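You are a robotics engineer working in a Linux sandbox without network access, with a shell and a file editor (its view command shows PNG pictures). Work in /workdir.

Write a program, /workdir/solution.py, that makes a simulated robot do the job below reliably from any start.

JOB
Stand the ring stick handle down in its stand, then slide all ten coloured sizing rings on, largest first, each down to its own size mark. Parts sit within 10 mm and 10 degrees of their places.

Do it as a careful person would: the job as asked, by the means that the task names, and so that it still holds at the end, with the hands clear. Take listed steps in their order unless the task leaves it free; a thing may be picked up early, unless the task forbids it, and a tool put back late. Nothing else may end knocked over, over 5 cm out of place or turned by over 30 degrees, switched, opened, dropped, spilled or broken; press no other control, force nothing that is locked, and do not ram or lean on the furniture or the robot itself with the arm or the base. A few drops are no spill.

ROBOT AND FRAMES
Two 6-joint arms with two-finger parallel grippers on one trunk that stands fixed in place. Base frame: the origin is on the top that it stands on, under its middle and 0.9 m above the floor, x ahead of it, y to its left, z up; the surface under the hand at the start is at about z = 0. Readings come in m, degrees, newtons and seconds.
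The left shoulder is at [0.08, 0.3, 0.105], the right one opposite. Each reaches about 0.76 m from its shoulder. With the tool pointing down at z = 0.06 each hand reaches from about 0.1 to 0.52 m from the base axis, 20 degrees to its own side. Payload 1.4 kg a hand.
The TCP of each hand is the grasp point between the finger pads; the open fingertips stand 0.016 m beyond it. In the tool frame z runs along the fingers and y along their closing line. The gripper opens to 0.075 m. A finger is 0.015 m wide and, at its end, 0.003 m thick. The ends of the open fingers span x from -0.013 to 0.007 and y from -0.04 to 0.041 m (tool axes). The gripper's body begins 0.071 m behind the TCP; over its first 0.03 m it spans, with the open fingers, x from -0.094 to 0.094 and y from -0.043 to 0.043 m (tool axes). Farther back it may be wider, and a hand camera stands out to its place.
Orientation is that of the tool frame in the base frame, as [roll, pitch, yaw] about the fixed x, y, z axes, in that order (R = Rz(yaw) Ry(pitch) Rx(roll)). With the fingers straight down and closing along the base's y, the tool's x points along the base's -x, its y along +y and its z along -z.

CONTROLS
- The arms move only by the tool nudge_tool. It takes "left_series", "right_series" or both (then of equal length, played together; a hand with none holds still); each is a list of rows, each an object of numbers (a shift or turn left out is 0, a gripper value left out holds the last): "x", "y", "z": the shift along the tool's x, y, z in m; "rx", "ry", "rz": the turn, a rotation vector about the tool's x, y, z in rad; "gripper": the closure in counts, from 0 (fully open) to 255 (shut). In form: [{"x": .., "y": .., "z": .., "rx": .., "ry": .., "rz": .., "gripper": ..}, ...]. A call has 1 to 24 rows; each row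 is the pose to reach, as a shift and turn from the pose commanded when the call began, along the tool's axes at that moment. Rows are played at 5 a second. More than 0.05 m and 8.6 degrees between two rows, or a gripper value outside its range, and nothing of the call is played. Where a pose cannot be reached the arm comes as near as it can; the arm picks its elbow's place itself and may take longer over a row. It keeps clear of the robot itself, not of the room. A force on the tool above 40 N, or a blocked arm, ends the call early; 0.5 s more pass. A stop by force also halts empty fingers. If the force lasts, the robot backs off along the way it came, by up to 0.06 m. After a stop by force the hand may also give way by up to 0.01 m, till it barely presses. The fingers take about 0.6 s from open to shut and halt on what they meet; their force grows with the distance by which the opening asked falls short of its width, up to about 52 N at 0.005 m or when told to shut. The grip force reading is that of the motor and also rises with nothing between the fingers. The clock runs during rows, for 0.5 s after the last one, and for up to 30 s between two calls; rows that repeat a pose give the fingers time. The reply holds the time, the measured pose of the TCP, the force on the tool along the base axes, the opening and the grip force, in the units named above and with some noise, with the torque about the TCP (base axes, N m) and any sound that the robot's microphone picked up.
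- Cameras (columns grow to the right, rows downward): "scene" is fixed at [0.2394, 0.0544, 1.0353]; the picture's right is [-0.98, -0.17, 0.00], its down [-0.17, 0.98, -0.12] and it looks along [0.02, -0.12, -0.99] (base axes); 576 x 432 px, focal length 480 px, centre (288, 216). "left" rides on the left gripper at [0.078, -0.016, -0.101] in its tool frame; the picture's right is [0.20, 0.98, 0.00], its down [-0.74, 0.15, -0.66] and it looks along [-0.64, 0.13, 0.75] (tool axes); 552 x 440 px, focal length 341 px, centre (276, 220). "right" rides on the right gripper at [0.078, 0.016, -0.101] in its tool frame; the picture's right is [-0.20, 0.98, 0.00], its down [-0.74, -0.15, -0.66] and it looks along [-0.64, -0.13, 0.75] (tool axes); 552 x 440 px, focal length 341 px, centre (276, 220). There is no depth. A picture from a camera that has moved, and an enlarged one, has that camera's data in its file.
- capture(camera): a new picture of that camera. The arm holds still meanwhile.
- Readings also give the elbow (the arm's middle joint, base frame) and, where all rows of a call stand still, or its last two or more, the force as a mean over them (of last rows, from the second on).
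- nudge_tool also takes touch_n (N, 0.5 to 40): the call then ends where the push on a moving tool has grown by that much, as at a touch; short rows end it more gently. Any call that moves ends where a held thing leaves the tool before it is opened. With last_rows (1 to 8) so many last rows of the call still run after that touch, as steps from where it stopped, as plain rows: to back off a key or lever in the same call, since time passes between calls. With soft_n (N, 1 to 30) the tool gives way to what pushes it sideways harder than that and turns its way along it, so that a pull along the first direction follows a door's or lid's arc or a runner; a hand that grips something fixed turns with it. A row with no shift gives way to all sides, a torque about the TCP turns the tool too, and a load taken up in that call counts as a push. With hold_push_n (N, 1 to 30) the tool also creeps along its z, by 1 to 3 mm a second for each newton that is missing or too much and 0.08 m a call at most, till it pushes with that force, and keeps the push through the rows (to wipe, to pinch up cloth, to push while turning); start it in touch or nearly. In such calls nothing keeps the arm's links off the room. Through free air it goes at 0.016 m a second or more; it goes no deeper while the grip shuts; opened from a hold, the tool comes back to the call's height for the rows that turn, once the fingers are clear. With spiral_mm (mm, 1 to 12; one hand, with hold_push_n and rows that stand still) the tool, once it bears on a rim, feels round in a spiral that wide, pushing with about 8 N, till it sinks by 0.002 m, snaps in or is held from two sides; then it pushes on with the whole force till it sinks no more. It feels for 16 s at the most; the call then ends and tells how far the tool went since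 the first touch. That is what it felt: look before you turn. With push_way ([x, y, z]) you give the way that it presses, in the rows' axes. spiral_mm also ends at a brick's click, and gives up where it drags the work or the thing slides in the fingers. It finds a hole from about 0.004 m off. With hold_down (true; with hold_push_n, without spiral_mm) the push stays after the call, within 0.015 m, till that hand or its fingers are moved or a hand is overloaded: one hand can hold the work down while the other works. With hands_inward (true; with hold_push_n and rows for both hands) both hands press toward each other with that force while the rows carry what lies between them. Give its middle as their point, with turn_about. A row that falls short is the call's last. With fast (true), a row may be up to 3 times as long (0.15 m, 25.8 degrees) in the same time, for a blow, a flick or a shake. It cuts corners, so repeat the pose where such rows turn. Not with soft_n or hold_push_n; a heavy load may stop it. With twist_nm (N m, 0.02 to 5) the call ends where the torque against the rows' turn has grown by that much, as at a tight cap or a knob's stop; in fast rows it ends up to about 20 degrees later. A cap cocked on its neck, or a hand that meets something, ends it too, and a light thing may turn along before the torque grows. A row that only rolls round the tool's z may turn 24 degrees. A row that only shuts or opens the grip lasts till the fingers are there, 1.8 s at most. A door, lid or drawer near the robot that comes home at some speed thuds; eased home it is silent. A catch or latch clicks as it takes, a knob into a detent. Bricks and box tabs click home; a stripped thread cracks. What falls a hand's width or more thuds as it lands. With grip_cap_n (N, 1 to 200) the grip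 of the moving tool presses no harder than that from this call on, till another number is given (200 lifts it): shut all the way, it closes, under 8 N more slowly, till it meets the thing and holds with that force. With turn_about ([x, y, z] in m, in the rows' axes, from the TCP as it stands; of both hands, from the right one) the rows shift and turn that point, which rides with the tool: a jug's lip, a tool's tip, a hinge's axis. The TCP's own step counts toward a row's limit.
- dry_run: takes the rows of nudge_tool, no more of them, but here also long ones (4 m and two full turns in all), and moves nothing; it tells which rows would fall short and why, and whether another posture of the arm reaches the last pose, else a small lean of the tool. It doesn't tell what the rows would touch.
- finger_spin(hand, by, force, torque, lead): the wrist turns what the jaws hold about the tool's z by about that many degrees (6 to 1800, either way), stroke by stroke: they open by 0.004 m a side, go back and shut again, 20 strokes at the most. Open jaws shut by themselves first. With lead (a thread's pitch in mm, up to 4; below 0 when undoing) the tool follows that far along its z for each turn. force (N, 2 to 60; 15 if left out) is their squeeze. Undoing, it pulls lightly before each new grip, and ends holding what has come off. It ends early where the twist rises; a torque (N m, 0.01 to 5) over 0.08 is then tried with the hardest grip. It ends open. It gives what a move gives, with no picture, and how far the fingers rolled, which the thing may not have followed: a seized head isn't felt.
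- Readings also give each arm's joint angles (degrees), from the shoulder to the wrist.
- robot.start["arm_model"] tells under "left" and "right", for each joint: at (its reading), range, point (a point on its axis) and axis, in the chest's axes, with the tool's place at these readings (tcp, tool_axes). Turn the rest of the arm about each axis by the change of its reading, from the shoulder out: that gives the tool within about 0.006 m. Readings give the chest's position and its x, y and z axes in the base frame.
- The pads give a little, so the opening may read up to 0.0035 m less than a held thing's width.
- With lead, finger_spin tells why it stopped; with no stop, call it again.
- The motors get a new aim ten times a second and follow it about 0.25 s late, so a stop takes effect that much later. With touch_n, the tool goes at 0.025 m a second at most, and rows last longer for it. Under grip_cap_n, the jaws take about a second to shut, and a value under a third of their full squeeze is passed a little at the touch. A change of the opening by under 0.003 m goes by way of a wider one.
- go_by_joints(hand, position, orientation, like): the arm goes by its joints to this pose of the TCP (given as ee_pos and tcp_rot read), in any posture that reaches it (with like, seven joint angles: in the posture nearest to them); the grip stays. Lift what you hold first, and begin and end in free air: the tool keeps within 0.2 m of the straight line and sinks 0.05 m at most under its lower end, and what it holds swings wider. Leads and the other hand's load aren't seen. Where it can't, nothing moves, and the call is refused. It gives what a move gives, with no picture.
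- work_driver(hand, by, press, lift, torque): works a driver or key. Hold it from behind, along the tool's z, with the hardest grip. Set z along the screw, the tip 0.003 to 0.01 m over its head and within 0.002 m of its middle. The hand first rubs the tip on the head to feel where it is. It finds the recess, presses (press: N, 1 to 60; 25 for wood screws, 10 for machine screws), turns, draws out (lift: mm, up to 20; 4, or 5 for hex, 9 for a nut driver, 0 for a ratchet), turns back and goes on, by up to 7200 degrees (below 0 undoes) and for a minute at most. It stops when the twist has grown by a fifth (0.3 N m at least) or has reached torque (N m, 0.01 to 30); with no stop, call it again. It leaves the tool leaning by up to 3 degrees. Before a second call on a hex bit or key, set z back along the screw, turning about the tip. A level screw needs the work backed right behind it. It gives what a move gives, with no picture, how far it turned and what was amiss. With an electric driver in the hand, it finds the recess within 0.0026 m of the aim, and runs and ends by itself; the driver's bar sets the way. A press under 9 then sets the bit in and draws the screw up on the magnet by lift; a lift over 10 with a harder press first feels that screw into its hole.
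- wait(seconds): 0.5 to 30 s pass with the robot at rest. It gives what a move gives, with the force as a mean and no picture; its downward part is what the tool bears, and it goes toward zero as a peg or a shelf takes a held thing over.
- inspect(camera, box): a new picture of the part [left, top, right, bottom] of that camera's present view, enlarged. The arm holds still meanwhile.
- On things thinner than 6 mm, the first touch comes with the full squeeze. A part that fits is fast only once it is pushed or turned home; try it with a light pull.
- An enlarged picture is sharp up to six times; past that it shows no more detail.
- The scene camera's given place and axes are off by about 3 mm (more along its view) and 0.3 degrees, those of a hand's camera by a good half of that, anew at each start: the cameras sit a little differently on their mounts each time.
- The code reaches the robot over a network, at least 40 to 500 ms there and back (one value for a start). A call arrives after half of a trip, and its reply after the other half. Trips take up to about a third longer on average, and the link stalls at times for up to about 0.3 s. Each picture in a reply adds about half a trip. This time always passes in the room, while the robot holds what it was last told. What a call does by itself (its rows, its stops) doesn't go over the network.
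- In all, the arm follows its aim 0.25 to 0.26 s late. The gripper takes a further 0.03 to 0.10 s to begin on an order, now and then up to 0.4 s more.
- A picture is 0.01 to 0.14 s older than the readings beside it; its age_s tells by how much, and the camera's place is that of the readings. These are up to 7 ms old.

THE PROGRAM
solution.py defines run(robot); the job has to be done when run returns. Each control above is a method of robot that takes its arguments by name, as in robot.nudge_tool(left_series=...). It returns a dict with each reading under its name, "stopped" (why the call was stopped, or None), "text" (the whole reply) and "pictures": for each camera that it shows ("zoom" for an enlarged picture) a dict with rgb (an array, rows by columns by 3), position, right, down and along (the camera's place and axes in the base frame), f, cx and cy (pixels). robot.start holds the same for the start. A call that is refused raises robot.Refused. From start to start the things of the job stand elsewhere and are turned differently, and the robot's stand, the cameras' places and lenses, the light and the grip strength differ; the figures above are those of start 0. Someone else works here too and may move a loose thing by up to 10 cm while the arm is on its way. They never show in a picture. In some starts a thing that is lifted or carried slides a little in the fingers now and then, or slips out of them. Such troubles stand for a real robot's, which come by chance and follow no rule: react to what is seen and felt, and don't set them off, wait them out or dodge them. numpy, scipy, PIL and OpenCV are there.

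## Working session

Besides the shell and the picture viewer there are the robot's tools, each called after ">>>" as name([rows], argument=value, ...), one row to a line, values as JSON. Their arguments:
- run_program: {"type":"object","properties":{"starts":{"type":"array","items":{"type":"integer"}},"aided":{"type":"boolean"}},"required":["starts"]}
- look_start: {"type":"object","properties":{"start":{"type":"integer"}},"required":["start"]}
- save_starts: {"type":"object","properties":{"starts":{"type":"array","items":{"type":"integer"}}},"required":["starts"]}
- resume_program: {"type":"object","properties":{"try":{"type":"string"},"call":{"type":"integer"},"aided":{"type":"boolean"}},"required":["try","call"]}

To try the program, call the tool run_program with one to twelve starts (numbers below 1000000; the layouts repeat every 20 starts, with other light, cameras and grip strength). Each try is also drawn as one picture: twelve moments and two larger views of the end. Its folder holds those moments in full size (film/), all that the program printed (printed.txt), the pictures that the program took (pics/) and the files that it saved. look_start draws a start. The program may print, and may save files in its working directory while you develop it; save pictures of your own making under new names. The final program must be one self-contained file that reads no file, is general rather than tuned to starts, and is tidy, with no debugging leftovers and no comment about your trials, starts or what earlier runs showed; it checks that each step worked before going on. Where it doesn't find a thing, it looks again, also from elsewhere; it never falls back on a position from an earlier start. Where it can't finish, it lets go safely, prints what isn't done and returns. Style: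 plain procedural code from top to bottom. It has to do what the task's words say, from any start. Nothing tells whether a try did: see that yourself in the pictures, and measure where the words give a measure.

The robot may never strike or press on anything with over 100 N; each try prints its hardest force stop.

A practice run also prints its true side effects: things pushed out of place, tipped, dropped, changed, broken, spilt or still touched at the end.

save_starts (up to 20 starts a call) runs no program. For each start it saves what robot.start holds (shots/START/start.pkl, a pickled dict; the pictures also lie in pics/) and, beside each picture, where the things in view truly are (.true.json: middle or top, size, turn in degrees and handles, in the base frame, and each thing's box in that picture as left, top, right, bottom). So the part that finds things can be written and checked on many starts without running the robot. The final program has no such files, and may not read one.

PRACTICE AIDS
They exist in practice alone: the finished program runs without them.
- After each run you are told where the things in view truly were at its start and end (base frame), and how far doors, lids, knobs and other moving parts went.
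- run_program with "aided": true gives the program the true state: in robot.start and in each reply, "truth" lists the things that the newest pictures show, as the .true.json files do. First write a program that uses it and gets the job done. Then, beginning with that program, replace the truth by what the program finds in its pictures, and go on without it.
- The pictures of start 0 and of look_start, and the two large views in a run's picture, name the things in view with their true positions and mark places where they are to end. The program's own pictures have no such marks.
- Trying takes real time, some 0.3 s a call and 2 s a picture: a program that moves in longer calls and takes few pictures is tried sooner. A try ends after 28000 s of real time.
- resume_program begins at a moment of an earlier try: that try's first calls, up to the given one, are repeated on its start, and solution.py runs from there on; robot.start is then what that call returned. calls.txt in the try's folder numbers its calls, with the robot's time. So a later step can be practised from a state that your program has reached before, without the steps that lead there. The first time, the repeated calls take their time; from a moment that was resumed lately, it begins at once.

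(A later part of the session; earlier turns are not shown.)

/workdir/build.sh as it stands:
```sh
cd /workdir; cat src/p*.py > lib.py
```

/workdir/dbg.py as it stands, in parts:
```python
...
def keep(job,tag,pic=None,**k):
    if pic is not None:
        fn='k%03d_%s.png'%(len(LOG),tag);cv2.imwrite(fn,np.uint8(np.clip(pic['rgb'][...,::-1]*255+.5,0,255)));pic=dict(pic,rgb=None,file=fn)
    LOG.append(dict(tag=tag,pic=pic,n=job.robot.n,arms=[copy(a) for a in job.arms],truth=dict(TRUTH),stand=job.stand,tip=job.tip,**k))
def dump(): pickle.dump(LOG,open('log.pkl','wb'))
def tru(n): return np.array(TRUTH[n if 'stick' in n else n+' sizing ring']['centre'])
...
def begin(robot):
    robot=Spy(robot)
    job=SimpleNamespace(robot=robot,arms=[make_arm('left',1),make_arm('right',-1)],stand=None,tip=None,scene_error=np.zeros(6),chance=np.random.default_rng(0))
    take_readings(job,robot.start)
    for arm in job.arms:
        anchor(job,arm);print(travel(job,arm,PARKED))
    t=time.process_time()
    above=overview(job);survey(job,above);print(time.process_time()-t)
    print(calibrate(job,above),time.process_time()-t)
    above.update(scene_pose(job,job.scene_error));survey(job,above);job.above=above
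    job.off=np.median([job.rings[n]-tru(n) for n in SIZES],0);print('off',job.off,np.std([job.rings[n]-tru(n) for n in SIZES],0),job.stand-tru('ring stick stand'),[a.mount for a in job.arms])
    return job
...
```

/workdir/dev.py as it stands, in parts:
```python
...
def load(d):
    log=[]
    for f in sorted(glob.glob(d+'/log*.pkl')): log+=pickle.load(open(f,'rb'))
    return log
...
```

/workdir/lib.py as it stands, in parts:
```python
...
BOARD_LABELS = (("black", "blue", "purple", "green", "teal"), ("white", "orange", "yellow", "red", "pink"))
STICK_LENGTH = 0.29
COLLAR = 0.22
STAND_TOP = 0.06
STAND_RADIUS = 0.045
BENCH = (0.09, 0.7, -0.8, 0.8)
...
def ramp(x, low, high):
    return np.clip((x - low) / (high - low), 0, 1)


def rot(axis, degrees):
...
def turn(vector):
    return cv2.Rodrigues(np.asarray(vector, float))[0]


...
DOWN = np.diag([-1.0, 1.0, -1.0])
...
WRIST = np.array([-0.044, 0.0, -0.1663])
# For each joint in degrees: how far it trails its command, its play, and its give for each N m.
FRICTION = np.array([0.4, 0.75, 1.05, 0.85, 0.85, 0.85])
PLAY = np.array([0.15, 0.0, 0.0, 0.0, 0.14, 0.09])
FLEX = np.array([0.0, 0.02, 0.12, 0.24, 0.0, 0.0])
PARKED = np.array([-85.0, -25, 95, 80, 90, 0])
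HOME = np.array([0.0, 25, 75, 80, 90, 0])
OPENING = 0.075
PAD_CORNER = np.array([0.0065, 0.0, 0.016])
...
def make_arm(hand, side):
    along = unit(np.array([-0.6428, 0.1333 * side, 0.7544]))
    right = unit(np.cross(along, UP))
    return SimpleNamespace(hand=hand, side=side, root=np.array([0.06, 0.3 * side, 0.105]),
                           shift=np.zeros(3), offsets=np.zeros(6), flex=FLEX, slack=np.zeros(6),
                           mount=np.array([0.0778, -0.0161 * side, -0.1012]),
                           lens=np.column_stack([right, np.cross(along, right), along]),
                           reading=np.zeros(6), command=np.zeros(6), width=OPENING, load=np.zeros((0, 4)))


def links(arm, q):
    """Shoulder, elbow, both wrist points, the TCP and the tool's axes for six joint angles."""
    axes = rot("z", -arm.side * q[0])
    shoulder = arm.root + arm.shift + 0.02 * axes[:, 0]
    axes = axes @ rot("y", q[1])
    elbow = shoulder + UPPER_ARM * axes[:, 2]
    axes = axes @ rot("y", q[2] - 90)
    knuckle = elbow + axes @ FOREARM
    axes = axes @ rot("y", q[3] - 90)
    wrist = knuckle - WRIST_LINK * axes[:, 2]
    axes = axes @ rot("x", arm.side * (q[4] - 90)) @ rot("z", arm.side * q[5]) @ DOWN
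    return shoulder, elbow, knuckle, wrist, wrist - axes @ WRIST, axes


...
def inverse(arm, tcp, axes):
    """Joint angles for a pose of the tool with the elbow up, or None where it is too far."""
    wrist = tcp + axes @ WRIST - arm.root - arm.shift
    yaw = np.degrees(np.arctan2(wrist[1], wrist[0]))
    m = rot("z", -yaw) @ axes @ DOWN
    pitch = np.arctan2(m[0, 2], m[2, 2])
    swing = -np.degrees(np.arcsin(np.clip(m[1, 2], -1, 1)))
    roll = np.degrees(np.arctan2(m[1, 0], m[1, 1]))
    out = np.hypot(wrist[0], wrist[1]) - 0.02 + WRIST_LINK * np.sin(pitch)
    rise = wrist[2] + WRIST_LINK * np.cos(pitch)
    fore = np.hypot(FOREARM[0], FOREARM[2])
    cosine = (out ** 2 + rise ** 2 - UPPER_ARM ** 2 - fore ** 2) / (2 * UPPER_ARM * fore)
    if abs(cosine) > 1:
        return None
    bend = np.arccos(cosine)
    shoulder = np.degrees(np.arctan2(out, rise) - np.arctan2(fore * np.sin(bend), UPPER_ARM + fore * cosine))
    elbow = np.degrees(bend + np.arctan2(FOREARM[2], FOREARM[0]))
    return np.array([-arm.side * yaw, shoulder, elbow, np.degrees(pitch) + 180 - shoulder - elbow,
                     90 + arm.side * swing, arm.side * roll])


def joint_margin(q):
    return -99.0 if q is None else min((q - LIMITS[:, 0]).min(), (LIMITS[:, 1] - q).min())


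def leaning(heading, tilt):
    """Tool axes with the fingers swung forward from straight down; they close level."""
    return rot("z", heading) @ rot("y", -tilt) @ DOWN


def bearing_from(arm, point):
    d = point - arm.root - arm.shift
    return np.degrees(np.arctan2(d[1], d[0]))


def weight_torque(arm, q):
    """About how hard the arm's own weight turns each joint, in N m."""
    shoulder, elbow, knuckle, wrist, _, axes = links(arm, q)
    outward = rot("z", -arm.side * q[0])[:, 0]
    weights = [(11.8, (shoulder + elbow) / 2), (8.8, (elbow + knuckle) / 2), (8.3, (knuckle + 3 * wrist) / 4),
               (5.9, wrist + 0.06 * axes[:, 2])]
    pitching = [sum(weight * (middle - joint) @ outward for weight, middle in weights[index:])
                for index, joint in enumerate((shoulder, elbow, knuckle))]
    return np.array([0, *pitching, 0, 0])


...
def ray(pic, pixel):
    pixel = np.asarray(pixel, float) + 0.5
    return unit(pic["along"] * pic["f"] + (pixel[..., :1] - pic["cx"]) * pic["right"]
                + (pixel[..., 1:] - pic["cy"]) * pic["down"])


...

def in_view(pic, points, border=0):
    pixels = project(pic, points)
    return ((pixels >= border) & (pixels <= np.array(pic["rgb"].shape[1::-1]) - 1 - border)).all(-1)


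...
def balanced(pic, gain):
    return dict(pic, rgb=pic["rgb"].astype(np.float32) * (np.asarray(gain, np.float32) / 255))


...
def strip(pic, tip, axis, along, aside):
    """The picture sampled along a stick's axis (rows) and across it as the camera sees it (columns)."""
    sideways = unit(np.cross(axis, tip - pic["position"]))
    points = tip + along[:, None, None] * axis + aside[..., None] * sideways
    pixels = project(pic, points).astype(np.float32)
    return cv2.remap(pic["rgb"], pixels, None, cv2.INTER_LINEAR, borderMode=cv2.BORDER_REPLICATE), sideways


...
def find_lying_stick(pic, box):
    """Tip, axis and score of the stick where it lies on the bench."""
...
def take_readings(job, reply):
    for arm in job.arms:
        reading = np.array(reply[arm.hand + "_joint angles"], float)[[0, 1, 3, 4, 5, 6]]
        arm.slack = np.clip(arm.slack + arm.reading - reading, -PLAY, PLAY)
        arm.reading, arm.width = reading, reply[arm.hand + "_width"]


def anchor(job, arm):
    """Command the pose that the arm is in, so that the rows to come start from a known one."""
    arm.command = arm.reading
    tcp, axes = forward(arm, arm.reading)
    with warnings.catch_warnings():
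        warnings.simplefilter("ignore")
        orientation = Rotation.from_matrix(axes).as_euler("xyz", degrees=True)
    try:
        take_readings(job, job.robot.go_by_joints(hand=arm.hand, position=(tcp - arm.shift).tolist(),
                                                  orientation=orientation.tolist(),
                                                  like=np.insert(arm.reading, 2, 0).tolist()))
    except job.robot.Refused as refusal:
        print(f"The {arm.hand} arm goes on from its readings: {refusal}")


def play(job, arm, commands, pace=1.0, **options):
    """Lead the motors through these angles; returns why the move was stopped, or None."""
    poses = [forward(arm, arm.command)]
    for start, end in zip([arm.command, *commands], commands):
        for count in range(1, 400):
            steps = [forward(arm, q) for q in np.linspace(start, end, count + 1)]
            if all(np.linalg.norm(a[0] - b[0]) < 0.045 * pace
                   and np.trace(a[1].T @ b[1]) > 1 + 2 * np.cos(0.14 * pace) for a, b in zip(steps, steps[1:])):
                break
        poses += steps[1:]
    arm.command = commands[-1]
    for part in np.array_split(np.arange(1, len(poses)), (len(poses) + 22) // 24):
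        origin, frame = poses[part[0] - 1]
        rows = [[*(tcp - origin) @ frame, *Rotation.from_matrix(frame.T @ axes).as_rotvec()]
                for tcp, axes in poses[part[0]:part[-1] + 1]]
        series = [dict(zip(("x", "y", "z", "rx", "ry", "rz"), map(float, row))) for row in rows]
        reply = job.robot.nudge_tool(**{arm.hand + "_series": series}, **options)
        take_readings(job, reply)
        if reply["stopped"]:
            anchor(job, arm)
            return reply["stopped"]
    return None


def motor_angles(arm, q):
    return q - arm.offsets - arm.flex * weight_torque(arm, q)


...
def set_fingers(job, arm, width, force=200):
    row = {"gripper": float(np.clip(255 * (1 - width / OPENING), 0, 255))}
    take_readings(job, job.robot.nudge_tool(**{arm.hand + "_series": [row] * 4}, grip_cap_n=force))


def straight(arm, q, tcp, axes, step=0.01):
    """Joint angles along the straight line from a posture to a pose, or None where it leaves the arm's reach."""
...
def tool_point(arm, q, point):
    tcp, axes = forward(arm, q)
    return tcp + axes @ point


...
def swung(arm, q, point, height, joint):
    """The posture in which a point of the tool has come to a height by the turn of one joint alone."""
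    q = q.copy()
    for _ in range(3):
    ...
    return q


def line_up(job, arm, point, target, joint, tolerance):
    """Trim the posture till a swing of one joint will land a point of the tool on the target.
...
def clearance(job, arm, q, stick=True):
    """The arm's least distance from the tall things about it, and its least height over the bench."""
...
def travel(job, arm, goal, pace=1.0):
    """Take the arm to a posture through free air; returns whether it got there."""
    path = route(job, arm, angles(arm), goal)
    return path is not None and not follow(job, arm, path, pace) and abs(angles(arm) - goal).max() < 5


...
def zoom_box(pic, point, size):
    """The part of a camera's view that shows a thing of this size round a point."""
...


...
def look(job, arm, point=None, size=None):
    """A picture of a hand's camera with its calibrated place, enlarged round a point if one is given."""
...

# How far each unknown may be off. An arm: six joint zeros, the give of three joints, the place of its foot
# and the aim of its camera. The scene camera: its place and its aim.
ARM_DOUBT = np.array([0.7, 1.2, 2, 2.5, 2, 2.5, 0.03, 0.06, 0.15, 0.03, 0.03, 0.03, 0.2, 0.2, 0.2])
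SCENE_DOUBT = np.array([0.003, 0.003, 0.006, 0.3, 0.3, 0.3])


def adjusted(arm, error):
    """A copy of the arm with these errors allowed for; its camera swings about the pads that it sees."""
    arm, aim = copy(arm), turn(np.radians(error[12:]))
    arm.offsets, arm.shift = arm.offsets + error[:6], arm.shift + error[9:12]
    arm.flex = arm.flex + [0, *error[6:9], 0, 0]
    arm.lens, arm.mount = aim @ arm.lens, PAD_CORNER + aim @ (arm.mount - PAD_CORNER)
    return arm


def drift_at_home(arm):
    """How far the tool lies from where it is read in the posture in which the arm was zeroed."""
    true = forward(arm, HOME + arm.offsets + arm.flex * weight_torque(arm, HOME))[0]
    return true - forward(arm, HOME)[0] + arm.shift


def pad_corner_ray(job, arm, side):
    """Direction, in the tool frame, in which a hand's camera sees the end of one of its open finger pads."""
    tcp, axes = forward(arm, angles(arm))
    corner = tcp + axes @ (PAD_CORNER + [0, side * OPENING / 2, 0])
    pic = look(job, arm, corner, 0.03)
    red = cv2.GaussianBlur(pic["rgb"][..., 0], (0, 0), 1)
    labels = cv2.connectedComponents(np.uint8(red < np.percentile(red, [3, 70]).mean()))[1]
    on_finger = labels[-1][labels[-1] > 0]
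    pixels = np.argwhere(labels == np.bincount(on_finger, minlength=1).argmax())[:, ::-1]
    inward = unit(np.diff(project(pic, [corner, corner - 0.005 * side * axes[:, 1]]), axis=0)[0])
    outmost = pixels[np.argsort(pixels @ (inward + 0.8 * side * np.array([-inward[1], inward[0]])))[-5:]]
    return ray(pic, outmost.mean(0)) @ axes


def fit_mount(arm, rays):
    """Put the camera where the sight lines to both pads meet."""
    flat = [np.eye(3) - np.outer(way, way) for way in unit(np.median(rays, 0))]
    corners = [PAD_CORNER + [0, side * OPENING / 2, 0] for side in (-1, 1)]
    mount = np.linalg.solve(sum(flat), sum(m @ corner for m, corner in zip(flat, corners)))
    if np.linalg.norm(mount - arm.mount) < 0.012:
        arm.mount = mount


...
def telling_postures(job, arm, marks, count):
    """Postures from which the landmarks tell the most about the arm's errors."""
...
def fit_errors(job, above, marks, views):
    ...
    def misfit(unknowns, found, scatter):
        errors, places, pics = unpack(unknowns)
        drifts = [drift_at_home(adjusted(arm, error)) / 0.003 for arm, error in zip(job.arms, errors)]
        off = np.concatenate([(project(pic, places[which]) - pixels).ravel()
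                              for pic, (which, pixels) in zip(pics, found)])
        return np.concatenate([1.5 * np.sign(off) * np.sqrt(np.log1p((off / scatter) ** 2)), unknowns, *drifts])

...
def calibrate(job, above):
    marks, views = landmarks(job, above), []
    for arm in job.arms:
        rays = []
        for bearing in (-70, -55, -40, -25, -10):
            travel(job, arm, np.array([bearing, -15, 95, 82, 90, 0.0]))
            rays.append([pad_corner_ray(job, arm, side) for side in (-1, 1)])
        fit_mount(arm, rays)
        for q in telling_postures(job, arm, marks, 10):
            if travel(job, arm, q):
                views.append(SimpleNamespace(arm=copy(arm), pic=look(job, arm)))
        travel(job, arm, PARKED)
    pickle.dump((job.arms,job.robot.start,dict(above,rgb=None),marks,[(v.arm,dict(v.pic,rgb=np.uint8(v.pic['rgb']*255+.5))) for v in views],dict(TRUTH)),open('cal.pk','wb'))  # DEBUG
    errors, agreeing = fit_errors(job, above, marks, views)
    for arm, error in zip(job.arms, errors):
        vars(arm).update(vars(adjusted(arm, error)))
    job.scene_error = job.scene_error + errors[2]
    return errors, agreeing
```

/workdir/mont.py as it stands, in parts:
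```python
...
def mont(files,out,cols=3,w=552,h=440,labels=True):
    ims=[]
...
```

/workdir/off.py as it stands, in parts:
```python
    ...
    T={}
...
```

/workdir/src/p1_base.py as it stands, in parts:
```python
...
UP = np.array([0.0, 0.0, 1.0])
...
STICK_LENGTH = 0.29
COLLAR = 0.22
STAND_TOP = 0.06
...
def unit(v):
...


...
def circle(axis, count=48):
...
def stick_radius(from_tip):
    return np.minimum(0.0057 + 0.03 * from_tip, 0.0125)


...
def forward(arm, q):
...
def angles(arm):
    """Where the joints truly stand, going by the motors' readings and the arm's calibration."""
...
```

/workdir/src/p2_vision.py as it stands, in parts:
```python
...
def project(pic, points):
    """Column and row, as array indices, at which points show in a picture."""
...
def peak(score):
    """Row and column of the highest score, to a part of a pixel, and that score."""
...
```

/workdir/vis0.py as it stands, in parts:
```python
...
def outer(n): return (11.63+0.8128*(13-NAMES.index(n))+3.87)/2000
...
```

```bash
cd /workdir; cat >> src/p2_vision.py <<'E'
def near_arc(pic, centre, axis, radius, reach):
    """A function that gives the shades some way outside a circle's near side, for each shift of the circle."""
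    round_ = circle(axis, 96)
    toward = unit(np.cross(axis, np.cross(pic["position"] - centre, axis)))
    round_ = round_[round_ @ toward > 0.2]
    pixels = project(pic, centre + radius * round_)
    tangents = unit(project(pic, centre + radius * (round_ + 0.01 * np.cross(axis, round_))) - pixels)
    normals = tangents[:, ::-1] * [1, -1]
    normals *= np.sign(np.sum(normals * (pixels - project(pic, centre))))
    scale = pic["f"] / ((centre - pic["position"]) @ pic["along"])
    shade = np.log(cv2.GaussianBlur(pic["rgb"].mean(2), (0, 0), 0.8) + 0.03)
    size = (2 * int(reach * scale) + 1,) * 2
    return lambda outside: np.array([cv2.getRectSubPix(shade, size, tuple(pixel))
                                     for pixel in pixels + outside * scale * normals])


def best_shift(pic, centre, scores):
    place, score = peak(scores)
    return project(pic, centre) + place[::-1] - len(scores) // 2, score


def match_rim(pic, centre, axis, radius, reach, bright_inside):
    """The pixel of the middle of a round edge, and a score."""
    shades = near_arc(pic, centre, axis, radius, reach)
    steps = [np.tanh(1.5 * (shades(-way) - shades(way))) for way in (0.0003, 0.001, 0.0025)]
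    return best_shift(pic, centre, np.mean(steps, (0, 1)) * (1 if bright_inside else -1))


def match_collar(pic, centre, axis, reach):
    """The pixel of the middle of the stick's black collar, and a score."""
    shades = near_arc(pic, centre, axis, HANDLE_RADIUS, reach)
    dips = [np.tanh(1.5 * (np.minimum(shades(-way), shades(way)) - shades(0))) for way in (0.0012, 0.0025)]
    return best_shift(pic, centre, np.mean(dips, (0, 1)))


E
sed -i 's/^COLLAR = 0.22$/COLLAR = 0.22\nHANDLE_RADIUS = 0.0125\nHOLE_RADIUS = 0.014/; s/0.03 \* from_tip, 0.0125)/0.03 * from_tip, HANDLE_RADIUS)/' src/p1_base.py; sh build.sh
cat >> off.py <<'E'
import mont
def entries(d,*tags):
    for e in pickle.load(open(d+'/log.pkl','rb')):
        if e['tag'] in tags:
            if e['pic']: e['pic']['rgb']=cv2.imread(d+'/'+e['pic']['file'])[...,::-1].astype(np.float32)/255
            e['dir']=d;yield e
def canvas(pic): return np.uint8(np.clip(pic['rgb'][...,::-1]*255,0,255)).copy()
def dots(im,px,c=(0,255,0),r=1):
    for p in np.reshape(px,(-1,2)): cv2.circle(im,tuple(np.int32(np.clip(p,-3000,3000)*16).tolist()),r*16,c,-1,cv2.LINE_AA,4)
E
cat > t.py <<'E'
from off import *
ims=[]
for d,h in (('0',0),('3',1)):
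    D='runs/011_start'+d;H=next(entries(D,'hover'))
    for e in entries(D,'hoverz','downz','over'):
        a=e['arms'][h];p,R=forward(a,angles(a));pic=e['pic'];im=canvas(pic);end=p+R@H['end'];ax=R@H['d'];col=end-.07*ax
        if e['tag']=='over':
            tip,ax=e['stick'];col=tip+.22*ax;L=[(col,ax,.0125,match_collar(pic,col,ax,.015))]
        else: L=[(end,ax,.012,match_rim(pic,end,ax,.012,.015,True)),(e['stand'],UP,.014,match_rim(pic,e['stand'],UP,.014,.01,False)),(col,ax,.0125,match_collar(pic,col,ax,.012))]
        for c,x,r,(px,s) in L:
            dots(im,project(pic,c+r*circle(x))+px-project(pic,c));print(e['tag'],'%.2f'%s,(px-project(pic,c))/pic['f']*np.linalg.norm(c-pic['position'])*1e3,end=' ')
        if len(L)>1: print([round(match_rim(pic,e['stand'],UP,r,.01,False)[1],2) for r in (.013,.0135,.014,.0145,.015,.0155)],[round(match_rim(pic,end,ax,r,.015,True)[1],2) for r in (.011,.0115,.012,.0125,.013)],end='')
        print();ims.append(im)
mont.mont(ims,'pics/m.png',3,450,360)
E
python3 t.py
```

```text
over 0.59 [ 1.996 -4.408] 
hoverz 0.62 [ 0.803 -5.787] hoverz 0.49 [-0.474 -0.757] hoverz 0.60 [ 0.834 -9.233] [0.52, 0.5, 0.49, 0.49, 0.48, 0.47] [0.66, 0.63, 0.62, 0.61, 0.58]
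downz 0.56 [ 0.57  15.039] downz 0.56 [-1.138  2.115] downz 0.65 [-0.114 -0.487] [0.59, 0.57, 0.56, 0.55, 0.53, 0.51] [0.44, 0.53, 0.56, 0.56, 0.54]
over 0.59 [-0.748 -2.486] 
hoverz 0.67 [-0.883 -7.369] hoverz 0.70 [-1.64  -0.699] hoverz 0.44 [-1.024 -8.693] [0.74, 0.73, 0.7, 0.7, 0.69, 0.65] [0.73, 0.7, 0.67, 0.64, 0.63]
downz 0.69 [ 2.685 13.142] downz 0.78 [1.045 0.254] downz 0.61 [ 0.243 -1.517] [0.82, 0.81, 0.78, 0.74, 0.71, 0.7] [0.69, 0.7, 0.69, 0.68, 0.67]
```

View /workdir/pics/m.png

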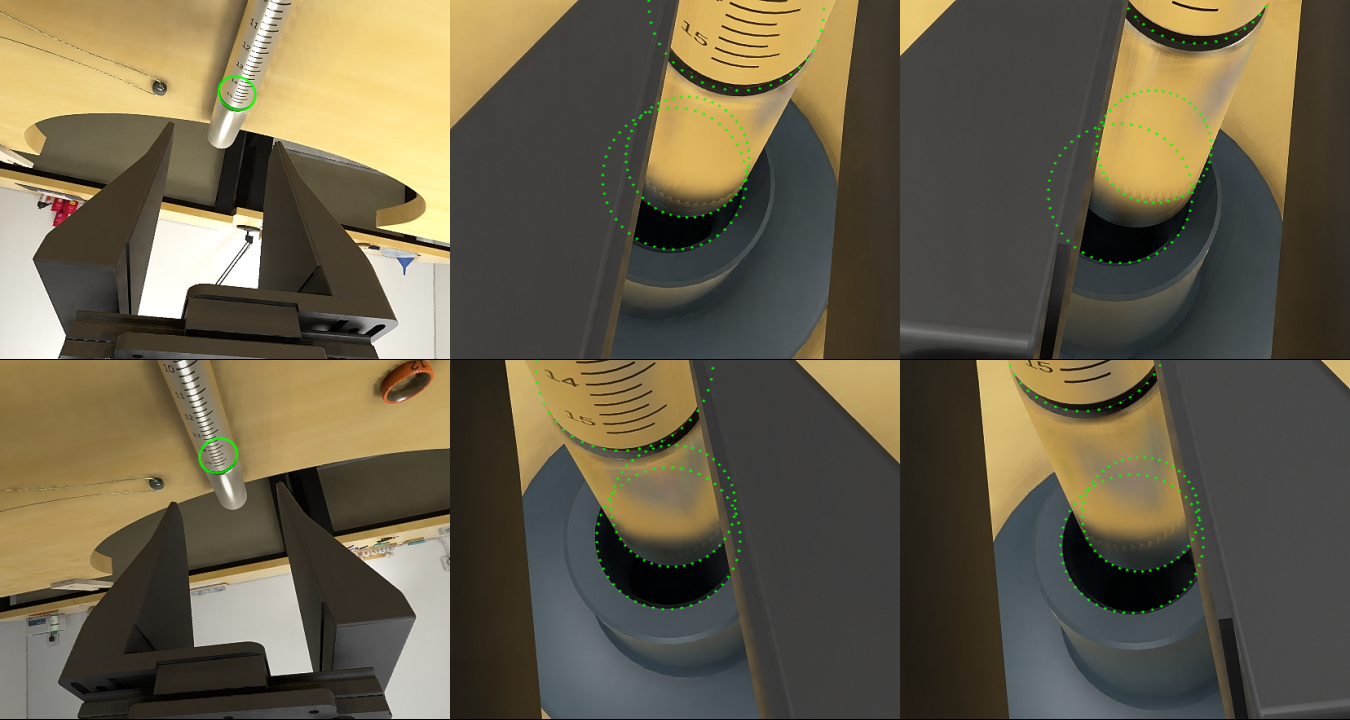

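```bash
cd /workdir; python3 - <<'E'
import re
def sub(s,a,b):
    assert a in s,a
    return s.replace(a,b)
def func(s,name,new):
    m=re.search(r'^def %s\(.*?(?=^def |^# ----|\Z)'%name,s,re.S|re.M);assert m,name
    return s[:m.start()]+(new.strip('\n')+'\n\n\n' if new else '')+s[m.end():]
open('ed.py','w').write('''import re,glob
def _f(test):
    fs=[f for f in sorted(glob.glob('/workdir/src/p*.py')) if test(open(f).read())];assert len(fs)==1,fs;return fs[0]
def sub(a,b):
    try: f=_f(lambda s:a in s)
    except AssertionError: print('NOT FOUND/AMBIGUOUS',a);raise
    s=open(f).read();open(f,'w').write(s.replace(a,b))
def func(name,new):
    pat=r'^def %s\\(.*?\\n\\n\\n(?=\\S|\\Z)'%name;f=_f(lambda s:re.search(pat,s,re.S|re.M));s=open(f).read();m=re.search(pat,s,re.S|re.M)
    open(f,'w').write(s[:m.start()]+(new.strip('\\n')+'\\n\\n\\n' if new else '')+s[m.end():])
''')
E
python3 - <<'E'
from ed import *
sub('''# For each joint in degrees: how far it trails its command, its play, and its give for each N m.
FRICTION = np.array([0.4, 0.75, 1.05, 0.85, 0.85, 0.85])
PLAY = np.array([0.15, 0.0, 0.0, 0.0, 0.14, 0.09])
FLEX = np.array([0.0, 0.02, 0.12, 0.24, 0.0, 0.0])
''','''# For each joint in degrees: how far it trails its command, its play, and for each N m the give
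# of its motor, which the readings show, and of its gear, which they don't.
FRICTION = np.array([0.4, 0.85, 1.05, 0.85, 0.85, 0.85])
PLAY = np.array([0.1, 0.0, 0.0, 0.0, 0.0, 0.0])
SOFTNESS = np.array([0.72, 0.72, 0.72, 5.7, 5.7, 5.7])
FLEX = np.array([0.0, 0.05, 0.15, 0.24, 1.2, 0.5])
''')
sub('''                           shift=np.zeros(3), offsets=np.zeros(6), flex=FLEX, slack=np.zeros(6),
''','''                           base=np.eye(3), offsets=np.zeros(6), flex=FLEX, slack=np.zeros(6),
                           lead=np.array([-FRICTION, FRICTION]), weight=0.0,
''')
sub('''    axes = rot("z", -arm.side * q[0])
    shoulder = arm.root + arm.shift + 0.02''','''    axes = arm.base @ rot("z", -arm.side * q[0])
    shoulder = arm.root + 0.02''')
sub("wrist = tcp + axes @ WRIST - arm.root - arm.shift","wrist = (tcp + axes @ WRIST - arm.root) @ arm.base")
sub('m = rot("z", -yaw) @ axes @ DOWN','m = rot("z", -yaw) @ arm.base.T @ axes @ DOWN')
sub("d = point - arm.root - arm.shift","d = point - arm.root")
func('weight_torque','''
def weight_torque(arm, q, own=1.0):
    """About how hard the weight of the arm and of what it holds turns each joint, in N m."""
    shoulder, elbow, knuckle, wrist, tcp, axes = links(arm, q)
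    pitch = arm.base @ rot("z", -arm.side * q[0])[:, 1]
    swing = arm.side * axes @ DOWN @ rot("z", -arm.side * q[5])[:, 0]
    hinges = np.array([UP, pitch, pitch, pitch, swing, -arm.side * axes[:, 2]])
    middles = np.array([(shoulder + elbow) / 2, (elbow + knuckle) / 2, wrist, wrist + 0.06 * axes[:, 2], tcp])
    borne = np.triu(np.ones((5, 5)))[[0, 0, 1, 2, 3, 3]] * [11.8 * own, 8.8 * own, 8.0 * own, 5.9 * own, arm.weight]
    moments = borne @ middles - borne.sum(1)[:, None] * [shoulder, shoulder, elbow, knuckle, wrist, wrist]
    return moments[:, 0] * hinges[:, 1] - moments[:, 1] * hinges[:, 0]
''')
func('anchor','''
def anchor(job, arm):
    """Command the pose that the arm is in, so that the rows to come start from a known one."""
    arm.command = arm.reading
    tcp, axes = forward(make_arm(arm.hand, arm.side), arm.reading)
    with warnings.catch_warnings():
        warnings.simplefilter("ignore")
        orientation = Rotation.from_matrix(axes).as_euler("xyz", degrees=True)
    try:
        take_readings(job, job.robot.go_by_joints(hand=arm.hand, position=tcp.tolist(), orientation=orientation.tolist(),
                                                  like=np.insert(arm.reading, 2, 0).tolist()))
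    except job.robot.Refused as refusal:
        print(f"The {arm.hand} arm goes on from its readings: {refusal}")
''')
func('motor_angles','''
def command_for(arm, q):
    return q - arm.offsets - arm.flex * weight_torque(arm, q) - SOFTNESS * weight_torque(arm, q, own=0.0)
''')
func('follow','''
def follow(job, arm, path, pace=1.0, free=True):
    """Take the joints along a path, leading each by as much as its friction holds it back.

    A move through free air also shows how well that lead fits. Returns whether the move ran to its end.
    """
    start = angles(arm)
    stretch = [start, *path][-2] - path[-1]
    easing = [path[-1] + stretch * left / abs(stretch).max() for left in (6, 3.5, 2, 1, 0.4)
              if left < 0.8 * abs(stretch).max()]
    commands, last, way = [], start, np.zeros(6)
    for q in [*path[:-1], *easing, path[-1]]:
        moving = abs(q - last) > 0.08
        way, last = np.where(moving, np.sign(q - last), way), np.where(moving, q, last)
        commands.append(command_for(arm, q) + way * PLAY + np.sum(arm.lead * [1 - way, 1 + way], 0) / 2)
    at_rest = command_for(arm, path[-1]) + arm.lead.mean(0)
    if play(job, arm, commands + [commands[-1]] * 3 + [at_rest], pace):
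        return False
    if free:
        stuck = abs(angles(arm) - start) < 0.05
        arm.lead = arm.lead + np.array([way < 0, way > 0]) * (0.5 * (path[-1] - angles(arm)) + 0.1 * way * stuck)
        arm.lead = np.clip(arm.lead, [-2.2 * FRICTION, 0.3 * FRICTION], [-0.3 * FRICTION, 2.2 * FRICTION])
    return True


def relax(job, arm):
    """Stop pressing on what the tool touches."""
    play(job, arm, [arm.reading] * 2)
''')
sub("def play(job, arm, commands, pace=1.0, **options):","def play(job, arm, commands, pace=1.0):")
sub('"_series": series}, **options)','"_series": series})')
sub("path is not None and not follow(job, arm, path, pace) and","path is not None and follow(job, arm, path, pace) and")
sub('''# How far each unknown may be off. An arm: six joint zeros, the give of three joints, the place of its foot
# and the aim of its camera. The scene camera: its place and its aim.
ARM_DOUBT = np.array([0.7, 1.2, 2, 2.5, 2, 2.5, 0.03, 0.06, 0.15, 0.03, 0.03, 0.03, 0.2, 0.2, 0.2])
''','''# How far each unknown may be off. An arm: six joint zeros, the give of five gears, the place and the tilt
# of its foot and the aim of its camera. The scene camera: its place and its aim.
ARM_DOUBT = np.array([0.7, 1, 1.5, 3, 2, 3, 0.04, 0.08, 0.15, 0.5, 0.7, 0.03, 0.03, 0.03, 0.5, 1, 0.2, 0.2, 0.2])
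''')
func('adjusted','''
def adjusted(arm, error):
    """A copy of the arm with these errors allowed for; its camera swings about the pads that it sees."""
    zeros, flex, shift, tilt, aim = np.split(error, [6, 11, 14, 16])
    arm, aim = copy(arm), turn(np.radians(aim))
    arm.offsets, arm.flex = arm.offsets + zeros, arm.flex + [0, *flex]
    arm.root, arm.base = arm.root + shift, turn(np.radians([*tilt, 0])) @ arm.base
    arm.lens, arm.mount = aim @ arm.lens, PAD_CORNER + aim @ (arm.mount - PAD_CORNER)
    return arm
''')
func('drift_at_home','''
def drift_at_home(arm):
    """How far the tool lies from where it is read in the middle of its range, where the readings are best."""
    true = forward(arm, HOME + arm.offsets + arm.flex * weight_torque(arm, HOME))[0]
    return true - forward(make_arm(arm.hand, arm.side), HOME)[0]
''')
sub("error)) / 0.003 for","error)) / 0.004 for")
func('pad_corner_ray','''
def pad_corner_ray(pics, corner):
    """The sight line to the end of a finger pad, from pictures of it before different backgrounds."""
    red = cv2.GaussianBlur(np.max([pic["rgb"][..., 0] for pic in pics], 0), (0, 0), 1)
    labels = cv2.connectedComponents(np.uint8(red < np.percentile(red, [3, 60]).mean()))[1]
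    on_finger = labels[-1][labels[-1] > 0]
    pixels = np.argwhere(labels == np.bincount(on_finger, minlength=1).argmax())[:, ::-1]
    inward = unit(project(pics[0], PAD_CORNER) - project(pics[0], corner))
    onward = np.sign(corner[1]) * np.array([-inward[1], inward[0]])
    return ray(pics[0], pixels[np.argsort(pixels @ (inward + 0.8 * onward))[-5:]].mean(0))
''')
func('fit_mount','''
def find_mount(job, arm):
    """Find where the camera sits on the hand: where its sight lines to both open pads meet."""
    corners = [PAD_CORNER + [0, side * OPENING / 2, 0] for side in (-1, 1)]
    on_tool = dict(zip(("right", "down", "along"), arm.lens.T), position=arm.mount)
    boxes = [zoom_box(dict(job.robot.start["pictures"][arm.hand], **on_tool), corner, 0.03) for corner in corners]
    pics = [], []
    for bearing in (-40, -20, 0, 20):
        travel(job, arm, np.array([bearing, -15, 95, 82, 90, 0.0]))
        for box, taken in zip(boxes, pics):
            pic = job.robot.inspect(camera=arm.hand, box=box)["pictures"]["zoom"]
            taken.append(dict(balanced(pic, 1.0), **on_tool))
    flat = [np.eye(3) - np.outer(way, way) for way in map(pad_corner_ray, pics, corners)]
    mount = np.linalg.solve(sum(flat), sum(m @ corner for m, corner in zip(flat, corners)))
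    print('mount',mount,flat[0]@(mount-corners[0]))  # DEBUG
    if np.linalg.norm(mount - arm.mount) < 0.012:
        arm.mount = mount
''')
sub('''        rays = []
        for bearing in (-70, -55, -40, -25, -10):
            travel(job, arm, np.array([bearing, -15, 95, 82, 90, 0.0]))
            rays.append([pad_corner_ray(job, arm, side) for side in (-1, 1)])
        fit_mount(arm, rays)
        for q in telling_postures(job, arm, marks, 10):''','''        find_mount(job, arm)
        for q in telling_postures(job, arm, marks, 14):''')
sub("STICK_LENGTH = 0.29\n","STICK_LENGTH = 0.29\nSTICK_WEIGHT = 3.5\nSTICK_BALANCE = 0.178\n")
E
cat > src/p5_stick.py <<'E'
# ---------------------------------------------------------------- the stick

def hold_point(axes, height):
    """The point between the pads that is this high over the ground on which the leaning fingers stand."""
    steep = ramp(-axes[2, 0], 0.35, 0.0)
    return PAD_CORNER * [1 - steep, 1, 1] + height * axes[2]


def touch_down(job, arm, point, height):
    """Lower the hand from the shoulder till the fingertips stand on the ground; returns how high the point is."""
    follow(job, arm, [swung(arm, angles(arm), point, height - 0.004, SHOULDER)], 0.3, free=False)
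    relax(job, arm)
    return tool_point(arm, angles(arm), point)[2]


def onto(start, end):
    """The least turn that takes one direction into another."""
    return Rotation.align_vectors(end, start)[0].as_matrix()


def stick_grasps(job, tip, axis):
    """Ways to take the lying stick at its balance point, with the camera over its tip or over its handle."""
    grasps = []
    for arm in job.arms:
        for about, tilt in ((0, 15), (0, 25), (0, 32), (0, 38), (180, 0), (180, 15)):
            axes = leaning(np.degrees(np.arctan2(axis[1], axis[0])) + about, tilt)
            point = tip + STICK_BALANCE * axis
            hold = hold_point(axes, point[2])
            q = inverse(arm, point - axes @ hold, axes)
            if joint_margin(q) > 3 and clearance(job, arm, q)[0] > 0:
                grasps.append(SimpleNamespace(arm=arm, q=q, hold=hold, way=axis @ axes, tilt=tilt))
    return grasps


def upright_posture(job, grasp, axes, height):
    """The posture, with the tool turned about so, that has the handle's end this high over the stand's mouth."""
    axes = onto(axes @ grasp.way, -UP) @ axes
    return inverse(grasp.arm, job.stand + height * UP - axes @ handle_end(grasp), axes)


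def handle_end(grasp):
    return grasp.hold + (STICK_LENGTH - STICK_BALANCE) * grasp.way


def plan_stick(job, tip, axis):
    """The grasp and the tool's axes over the stand that leave the joints the most room, or None."""
    plans = []
    for grasp in stick_grasps(job, tip, axis):
        for heading in range(0, 360, 5):
            axes = rot("z", heading) @ onto(grasp.way, -UP)
            postures = [upright_posture(job, grasp, axes, height) for height in (0.035, -0.055)]
            room = min(map(joint_margin, [grasp.q, *postures]))
            if room > 2 and clearance(job, grasp.arm, postures[1])[0] > 0.005:
                plans.append((room - 0.7 * max(grasp.tilt - 32, 0), grasp, axes))
    return max(plans, key=lambda plan: plan[0])[1:] if plans else None


def take_stick(job, grasp, tip, axis):
    arm, point, collar = grasp.arm, tip + STICK_BALANCE * axis, tip + COLLAR * axis
    if not travel(job, arm, swung(arm, grasp.q, grasp.hold, 0.05, SHOULDER)):
        return False
    pic = look(job, arm, collar, 0.08)
    pixel, score = match_collar(pic, collar, axis, 0.008)
    seen = on_plane(pic, pixel, collar, UP)
    keep(job,'collar',pic,stick=(tip,axis));print('   collar',score,seen-collar)  # DEBUG
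    if score < 0.4:
        return False
    line_up(job, arm, grasp.hold, point + (seen - collar) / 2, SHOULDER, 0.0015)
    z=touch_down(job, arm, grasp.hold, point[2]);print('   touch',z-point[2])  # DEBUG
    set_fingers(job, arm, 0)
    if arm.width < 0.015:
        return False
    grasp.way = axis @ forward(arm, angles(arm))[1]
    arm.weight = STICK_WEIGHT
    arm.load = np.array([[*(grasp.hold + (from_tip - STICK_BALANCE) * grasp.way), 0.014]
                         for from_tip in np.linspace(0.01, 0.278, 13)])
    return follow(job, arm, [swung(arm, angles(arm), grasp.hold, 0.1, SHOULDER)], 0.4) and arm.width > 0.015


def sight_handle(job, grasp, reach):
    """Look along the held stick for where it lies in the hand and where the stand's hole is."""
    arm = grasp.arm
    tcp, axes = forward(arm, angles(arm))
    end, way = tcp + axes @ handle_end(grasp), axes @ grasp.way
    collar = end - (STICK_LENGTH - COLLAR) * way
    pic = look(job, arm, end, 0.09)
    (at_collar, collar_score), (at_end, end_score), (at_hole, hole_score) = (
        match_collar(pic, collar, way, reach), match_rim(pic, end, way, HANDLE_RADIUS, reach, True),
        match_rim(pic, job.stand, UP, HOLE_RADIUS, min(reach, 0.008), False))
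    keep(job,'handle',pic,end=end,way=way);print('   handle %.2f %.2f %.2f'%(collar_score,end_score,hole_score),(on_plane(pic,at_collar,collar,way)-collar)*1e3,(on_plane(pic,at_end,end,way)-end)*1e3,(on_plane(pic,at_hole,job.stand,UP)-job.stand)*1e3,TRUTH.get('ring stick',{}).get('foot_top_z'),end[2])  # DEBUG
    if min(collar_score, end_score, hole_score) < 0.3:
        return False
    end = on_plane(pic, at_end, end, way)
    grasp.way = unit(end - on_plane(pic, at_collar, collar, way)) @ axes
    grasp.hold = (end - tcp) @ axes - (STICK_LENGTH - STICK_BALANCE) * grasp.way
    job.stand = on_plane(pic, at_hole, job.stand, UP)
    return True


def lower_into_stand(job, grasp, axes):
    """Set the handle into the hole; where it meets the rim instead, lift it, look and aim again."""
    arm = grasp.arm
    for attempt in range(6):
        postures = [upright_posture(job, grasp, axes, height) for height in (0.022, 0.007)]
        if min(map(joint_margin, postures)) < 0 or not follow(job, arm, postures[:1], 0.3):
            return False
        sight_handle(job, grasp, 0.012)
        follow(job, arm, [upright_posture(job, grasp, axes, 0.007)], 0.3)
        for _ in range(4):
            sight_handle(job, grasp, 0.003)
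            if line_up(job, arm, handle_end(grasp), job.stand, SHOULDER, 0.0005) < 0.0007:
                break
        entry = swung(arm, angles(arm), handle_end(grasp), STAND_TOP - 0.005, SHOULDER)
        follow(job, arm, [entry, upright_posture(job, grasp, axes, -0.016)], 0.08, free=False)
        print('   entry',tool_point(arm, angles(arm), handle_end(grasp))-job.stand)  # DEBUG
        if tool_point(arm, angles(arm), handle_end(grasp))[2] < STAND_TOP - 0.009:
            follow(job, arm, [upright_posture(job, grasp, axes, -depth) for depth in (0.03, 0.045, 0.06)], 0.15, free=False)
            print('   down',tool_point(arm, angles(arm), handle_end(grasp))-job.stand)  # DEBUG
            return True
    return False


def let_go(job, arm, width):
    arm.weight, arm.load = 0.0, np.zeros((0, 4))
    relax(job, arm)
    set_fingers(job, arm, width)


def back_away(job, arm, distance):
    """Draw the open hand level away from the stick."""
    tcp, axes = forward(arm, angles(arm))
    back = -unit(axes[:, 2] * [1, 1, 0])
    for share in (1, 0.75, 0.5, 0.3):
        path = straight(arm, angles(arm), tcp + share * distance * back, axes)
        if path is not None:
            return follow(job, arm, path, 0.5)
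    return False


def stand_stick(job, tip, axis):
    for arm in job.arms:
        set_fingers(job, arm, 0.042)
    grasp, axes = plan_stick(job, tip, axis)
    arm = grasp.arm
    if not take_stick(job, grasp, tip, axis):
        return False
    if not travel(job, arm, upright_posture(job, grasp, axes, 0.035), 0.6) or not lower_into_stand(job, grasp, axes):
        return False
    let_go(job, arm, 0.055)
    back_away(job, arm, 0.07)
    job.tip = job.stand + 0.24 * UP
    return travel(job, arm, PARKED)


E
python3 - <<'E'
from ed import *
sub("def in_view(",'''def on_plane(pic, pixel, point, normal):
    """Where the sight line of a pixel meets the plane through a point."""
    way = ray(pic, pixel)
    return pic["position"] + way * ((point - pic["position"]) @ normal) / (way @ normal)


def in_view(''')
sub("PARKED = ","SHOULDER, ELBOW = 1, 2\nPARKED = ")
E
cat > e6.py <<'E'
def main(job):
    tip,ax,s=find_lying_stick(job.above,BENCH)
    print(stand_stick(job,tip,ax))
    job.robot.capture(camera='scene');print(TRUTH['ring stick'],tru('ring stick stand'),job.robot.n)
    pickle.dump({k:v for k,v in vars(job).items() if k not in('robot','above')},open('job.pk','wb'))
E
sed -i 's/print(travel(job,arm,PARKED))/travel(job,arm,PARKED)/; s/;print(time.process_time()-t)$//; s/print(calibrate(job,above),time.process_time()-t)/print(calibrate(job,above)[1])/; s/,\[a.mount for a in job.arms\])/)/' dbg.py
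sh build.sh; cat lib.py dbg.py e6.py > solution.py
```

```text
(no output)
```

>>> run_program(starts=[0,5], aided=true)

```text
start 0: the program ran to its end; ended at 585 s after 339 calls; force stops 0; side effects: ring stick is still touched; picture: runs/012_start0/film.png
truly, at the start (base frame, m): ring stick stand middle [0.35, 0.085, 0.03], turned -100.0 degrees; ring stick middle [0.487, -0.036, 0.01], turned 90.0 degrees; black sizing ring middle [0.453, 0.231, 0.004], turned 115.0 degrees; blue sizing ring middle [0.45, 0.179, 0.004], turned 158.0 degrees; purple sizing ring middle [0.459, 0.124, 0.004], turned 56.0 degrees; green sizing ring middle [0.21, 0.166, 0.01], turned 33.0 degrees; teal sizing ring middle [0.326, -0.147, 0.004], turned 75.0 degrees; white sizing ring middle [0.311, -0.078, 0.004], turned 143.0 degrees; orange sizing ring middle [0.489, -0.103, 0.004], turned 159.0 degrees; yellow sizing ring middle [0.325, -0.321, 0.004], turned 13.0 degrees; red sizing ring middle [0.301, -0.006, 0.004], turned -164.0 degrees; pink sizing ring middle [0.244, -0.202, 0.01], turned -164.0 degrees; brass wire spool middle [0.502, 0.37, 0.011], turned -90.0 degrees; wire nippers handle middle [0.555, 0.276, 0.007], turned to 20.0 degrees (shut 20.0, open 0.0); wire nippers middle [0.575, 0.245, 0.007], turned -142.0 degrees; wrapped bead ring middle [0.455, 0.487, 0.004], turned -90.0 degrees
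truly, at the end (base frame, m): ring stick stand middle [0.35, 0.085, 0.03], turned -99.0 degrees; ring stick middle [0.348, 0.079, 0.205], turned -78.0 degrees; black sizing ring middle [0.453, 0.231, 0.004], turned 115.0 degrees; blue sizing ring middle [0.45, 0.179, 0.004], turned 158.0 degrees; purple sizing ring middle [0.459, 0.124, 0.004], turned 56.0 degrees; green sizing ring middle [0.21, 0.166, 0.01], turned 33.0 degrees; teal sizing ring middle [0.326, -0.147, 0.004], turned 75.0 degrees; white sizing ring middle [0.311, -0.078, 0.004], turned 143.0 degrees; orange sizing ring middle [0.489, -0.103, 0.004], turned 159.0 degrees; yellow sizing ring middle [0.325, -0.321, 0.004], turned 13.0 degrees; red sizing ring middle [0.301, -0.006, 0.004], turned -164.0 degrees; pink sizing ring middle [0.244, -0.202, 0.01], turned -164.0 degrees; ring size board middle [0.21, 0.155, 0.003], turned -100.0 degrees; stone bead middle [0.507, 0.128, 0.003], turned -94.0 degrees; ring size board middle [0.21, -0.163, 0.003], turned -87.0 degrees; wire nippers middle [0.575, 0.245, 0.007], turned -142.0 degrees
truly, parts that move: wire nippers handle turns from 20 (shut) to 0 (open) degrees: 20 at the start, 20 to 20 on the way, 20 at the end; chain-nose pliers handle turns from 34 (shut) to 0 (open) degrees: 34 at the start, 34 to 34 on the way, 34 at the end; green ring box lid turns from 0 (shut) to 95 (open) degrees: -0 at the start, -0 to -0 on the way, -0 at the end
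8] [-2.5195 -0.9843 -0.0167] [-0.5144 -2.3879  0.    ] [0.072, 0.363] 0.0706822190464058
      line_up [0.9 0.9 0.9 1.  0.9 0.9 1.  1.1]
   handle 0.53 0.60 0.20 [-0.8685 -0.2513 -0.0058] [-2.5318 -0.9898 -0.0169] [-0.7719 -1.805   0.    ] [0.073, 0.363] 0.07152406529185198
      line_up [1.4 1.8 1.  0.9 0.9 0.9 1.  1.8]
   handle 0.53 0.62 0.26 [-0.6752 -0.443  -0.0069] [-2.5562 -0.979  -0.0177] [-1.5424  0.0724  0.    ] [0.073, 0.363] 0.07152752735583562
      line_up [2.8 1.1 2.1 1.6 2.6 1.9 0.9 1.6]
   entry [ 0.0054  0.0006 -0.0021]
   handle 0.53 0.60 0.10 [-1.5604 -0.7709 -0.023 ] [-5.2927 -1.9203 -0.0744] [-0.8053 -2.389   0.    ] [0.085, 0.375] 0.08338973422603595
   handle 0.53 0.36 -0.01 [-1.5573 -0.7763 -0.0193] [-1.2476 -3.6632 -0.0196] [-3.4586  0.2671  0.    ] [0.072, 0.362] 0.07018400089518571
      line_up [1.7 1.2 1.2 1.2 1.2 0.9 0.9 1.2]
   handle 0.53 0.36 -0.08 [-1.5437 -0.7838 -0.0135] [-1.2641 -3.6415 -0.0155] [1.394  3.6279 0.    ] [0.072, 0.362] 0.06956715869764162
      line_up [1.2 1.2 1.3 1.  1.2 1.  1.6 0.9]
   handle 0.53 0.36 -0.07 [-1.5148 -0.7653 -0.0123] [-1.8633 -2.5372 -0.0304] [1.8355 2.8334 0.    ] [0.071, 0.362] 0.0692585526050647
      line_up [0.9 1.  1.  1.8 3.3 1.1 2.7 0.9]
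   handle 0.54 0.35 -0.04 [-1.5328 -0.7285 -0.0144] [-1.8997 -2.4961 -0.0519] [2.2037 2.2186 0.    ] [0.073, 0.363] 0.07086033537451158
      line_up [0.4]
   entry [ 0.0046 -0.0023 -0.0025]
   handle 0.52 0.58 0.01 [-2.5696 -1.4286 -0.0379] [-8.7912 -3.132  -0.1236] [ 3.6043 10.0143  0.    ] [0.084, 0.375] 0.08303435307596584
   handle 0.52 0.26 -0.01 [-2.5774 -1.4408 -0.0355] [-1.2001 -3.7421 -0.0413] [2.1029 2.2681 0.    ] [0.069, 0.36] 0.06777131198173077
      line_up [1.9 1.9 1.8 1.2 1.2 1.2 1.2 1.2]
   handle 0.52 0.26 -0.01 [-2.5778 -1.4364 -0.0244] [-1.2062 -3.7402 -0.0267] [2.4219 1.6784 0.    ] [0.069, 0.359] 0.0676488070788717
      line_up [1.2 1.2 1.2 1.2 1.2 1.2 0.9 1.2]
   handle 0.52 0.26 -0.01 [-2.5908 -1.4164 -0.0215] [-1.2182 -3.7363 -0.0365] [2.1663 2.157  0.    ] [0.069, 0.36] 0.06733940474831109
      line_up [0.9 1.  0.9 1.  1.1 1.  1.6 1. ]
   handle 0.52 0.26 -0.01 [-2.6141 -1.2912 -0.0298] [-1.2507 -3.7249 -0.078 ] [2.4365 1.6665 0.    ] [0.069, 0.36] 0.067649514912699
      line_up [1.2 1.5 2.2 1.1 1.  0.9 2.  1.6]
   entry [ 0.0056 -0.0012 -0.0022]
False
{'name': 'ring stick', 'centre': [0.347, 0.079, 0.205], 'size': [0.025, 0.025, 0.29], 'yaw': -78.0, 'tilt': 2, 'foot_top_z': [0.06, 0.351]} [0.35  0.085 0.03 ] 339

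start 5: the program ran to its end; ended at 277 s after 131 calls; force stops 0; side effects: none; picture: runs/012_start5/film.png
truly, at the start (base frame, m): ring stick stand middle [0.372, -0.141, 0.03], turned 105.0 degrees; ring stick middle [0.437, 0.014, 0.01], turned 90.0 degrees; black sizing ring middle [0.291, 0.409, 0.004], turned -161.0 degrees; blue sizing ring middle [0.279, 0.094, 0.004], turned 175.0 degrees; purple sizing ring middle [0.342, -0.029, 0.004], turned 56.0 degrees; green sizing ring middle [0.226, 0.005, 0.004], turned -1.0 degrees; teal sizing ring middle [0.507, 0.088, 0.004], turned -33.0 degrees; white sizing ring middle [0.462, 0.111, 0.004], turned 3.0 degrees; orange sizing ring middle [0.4, -0.041, 0.004], turned -8.0 degrees; yellow sizing ring middle [0.339, 0.156, 0.004], turned -5.0 degrees; red sizing ring middle [0.264, 0.151, 0.004], turned 93.0 degrees; pink sizing ring middle [0.198, -0.116, 0.01], turned -147.0 degrees; wire nippers handle middle [0.505, 0.326, 0.007], turned to 20.0 degrees (shut 20.0, open 0.0); stone bead middle [0.457, 0.178, 0.003], turned -94.0 degrees; wire nippers middle [0.525, 0.295, 0.007], turned -142.0 degrees; brass wire spool middle [0.452, 0.42, 0.011], turned -90.0 degrees
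truly, at the end (base frame, m): ring stick stand middle [0.372, -0.141, 0.03], turned 105.0 degrees; ring stick middle [0.373, -0.141, 0.157], turned -131.0 degrees; black sizing ring middle [0.291, 0.409, 0.004], turned -161.0 degrees; blue sizing ring middle [0.279, 0.094, 0.004], turned 175.0 degrees; purple sizing ring middle [0.342, -0.029, 0.004], turned 56.0 degrees; green sizing ring middle [0.226, 0.005, 0.004], turned -1.0 degrees; teal sizing ring middle [0.507, 0.088, 0.004], turned -33.0 degrees; white sizing ring middle [0.462, 0.111, 0.004], turned 3.0 degrees; orange sizing ring middle [0.4, -0.041, 0.004], turned -8.0 degrees; yellow sizing ring middle [0.339, 0.156, 0.004], turned -5.0 degrees; red sizing ring middle [0.264, 0.151, 0.004], turned 93.0 degrees; pink sizing ring middle [0.198, -0.116, 0.01], turned -147.0 degrees; steel bench block middle [0.28, 0.55, 0.01], turned -82.0 degrees; bench brush middle [0.291, -0.562, 0.008], turned 5.0 degrees; polishing cloth middle [0.294, -0.706, 0.009], its own corners [[0.23, -0.656, 0.005], [0.227, -0.738, 0.001], [0.375, -0.771, 0.001], [0.338, -0.621, 0.001]], 67% lying open; ring size board middle [0.176, 0.215, 0.003], turned -90.0 degrees
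truly, parts that move: wire nippers handle turns from 20 (shut) to 0 (open) degrees: 20 at the start, 20 to 20 on the way, 20 at the end; chain-nose pliers handle turns from 34 (shut) to 0 (open) degrees: 34 at the start, 34 to 34 on the way, 34 at the end; green ring box lid turns from 0 (shut) to 95 (open) degrees: -0 at the start, -0 to -0 on the way, -0 at the end
mount [ 0.0766 -0.0158 -0.0949] [-0.  0. -0.]
mount [ 0.0789  0.0161 -0.0974] [-0.0001  0.     -0.0001]
[ 4  5  4  5 10  4  6  3 11  0 11  6  4  6  5  0  5  7  0  3  0  2  8  0  7  6  4  4]
off [-0.0019  0.0036  0.    ] [0.0005 0.0008 0.    ] [-0.0016  0.003   0.03  ]
   collar 0.6590874195098877 [-0.0016  0.0007  0.    ]
      line_up [0.7]
   touch 0.0018402003914213417
   handle 0.52 0.65 0.58 [ 2.3084 -1.564   0.0053] [ 1.6573 -0.8837  0.0042] [-0.5735  2.651   0.    ] [0.086, 0.377] 0.08334532286734103
   handle 0.44 0.63 0.46 [0.0793 0.1048 0.0001] [ 0.0517 -0.0516  0.    ] [-0.8271 -0.6203  0.    ] [0.07, 0.361] 0.06750902134503378
      line_up [0.6 1.8 1.2 0.4]
   entry [ 0.0009  0.0004 -0.0145]
   down [ 0.0048 -0.0016 -0.0493]
True
{'name': 'ring stick', 'centre': [0.373, -0.141, 0.157], 'size': [0.025, 0.025, 0.29], 'yaw': -131.0, 'tilt': 0, 'foot_top_z': [0.012, 0.302]} [ 0.372 -0.141  0.03 ] 131
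```

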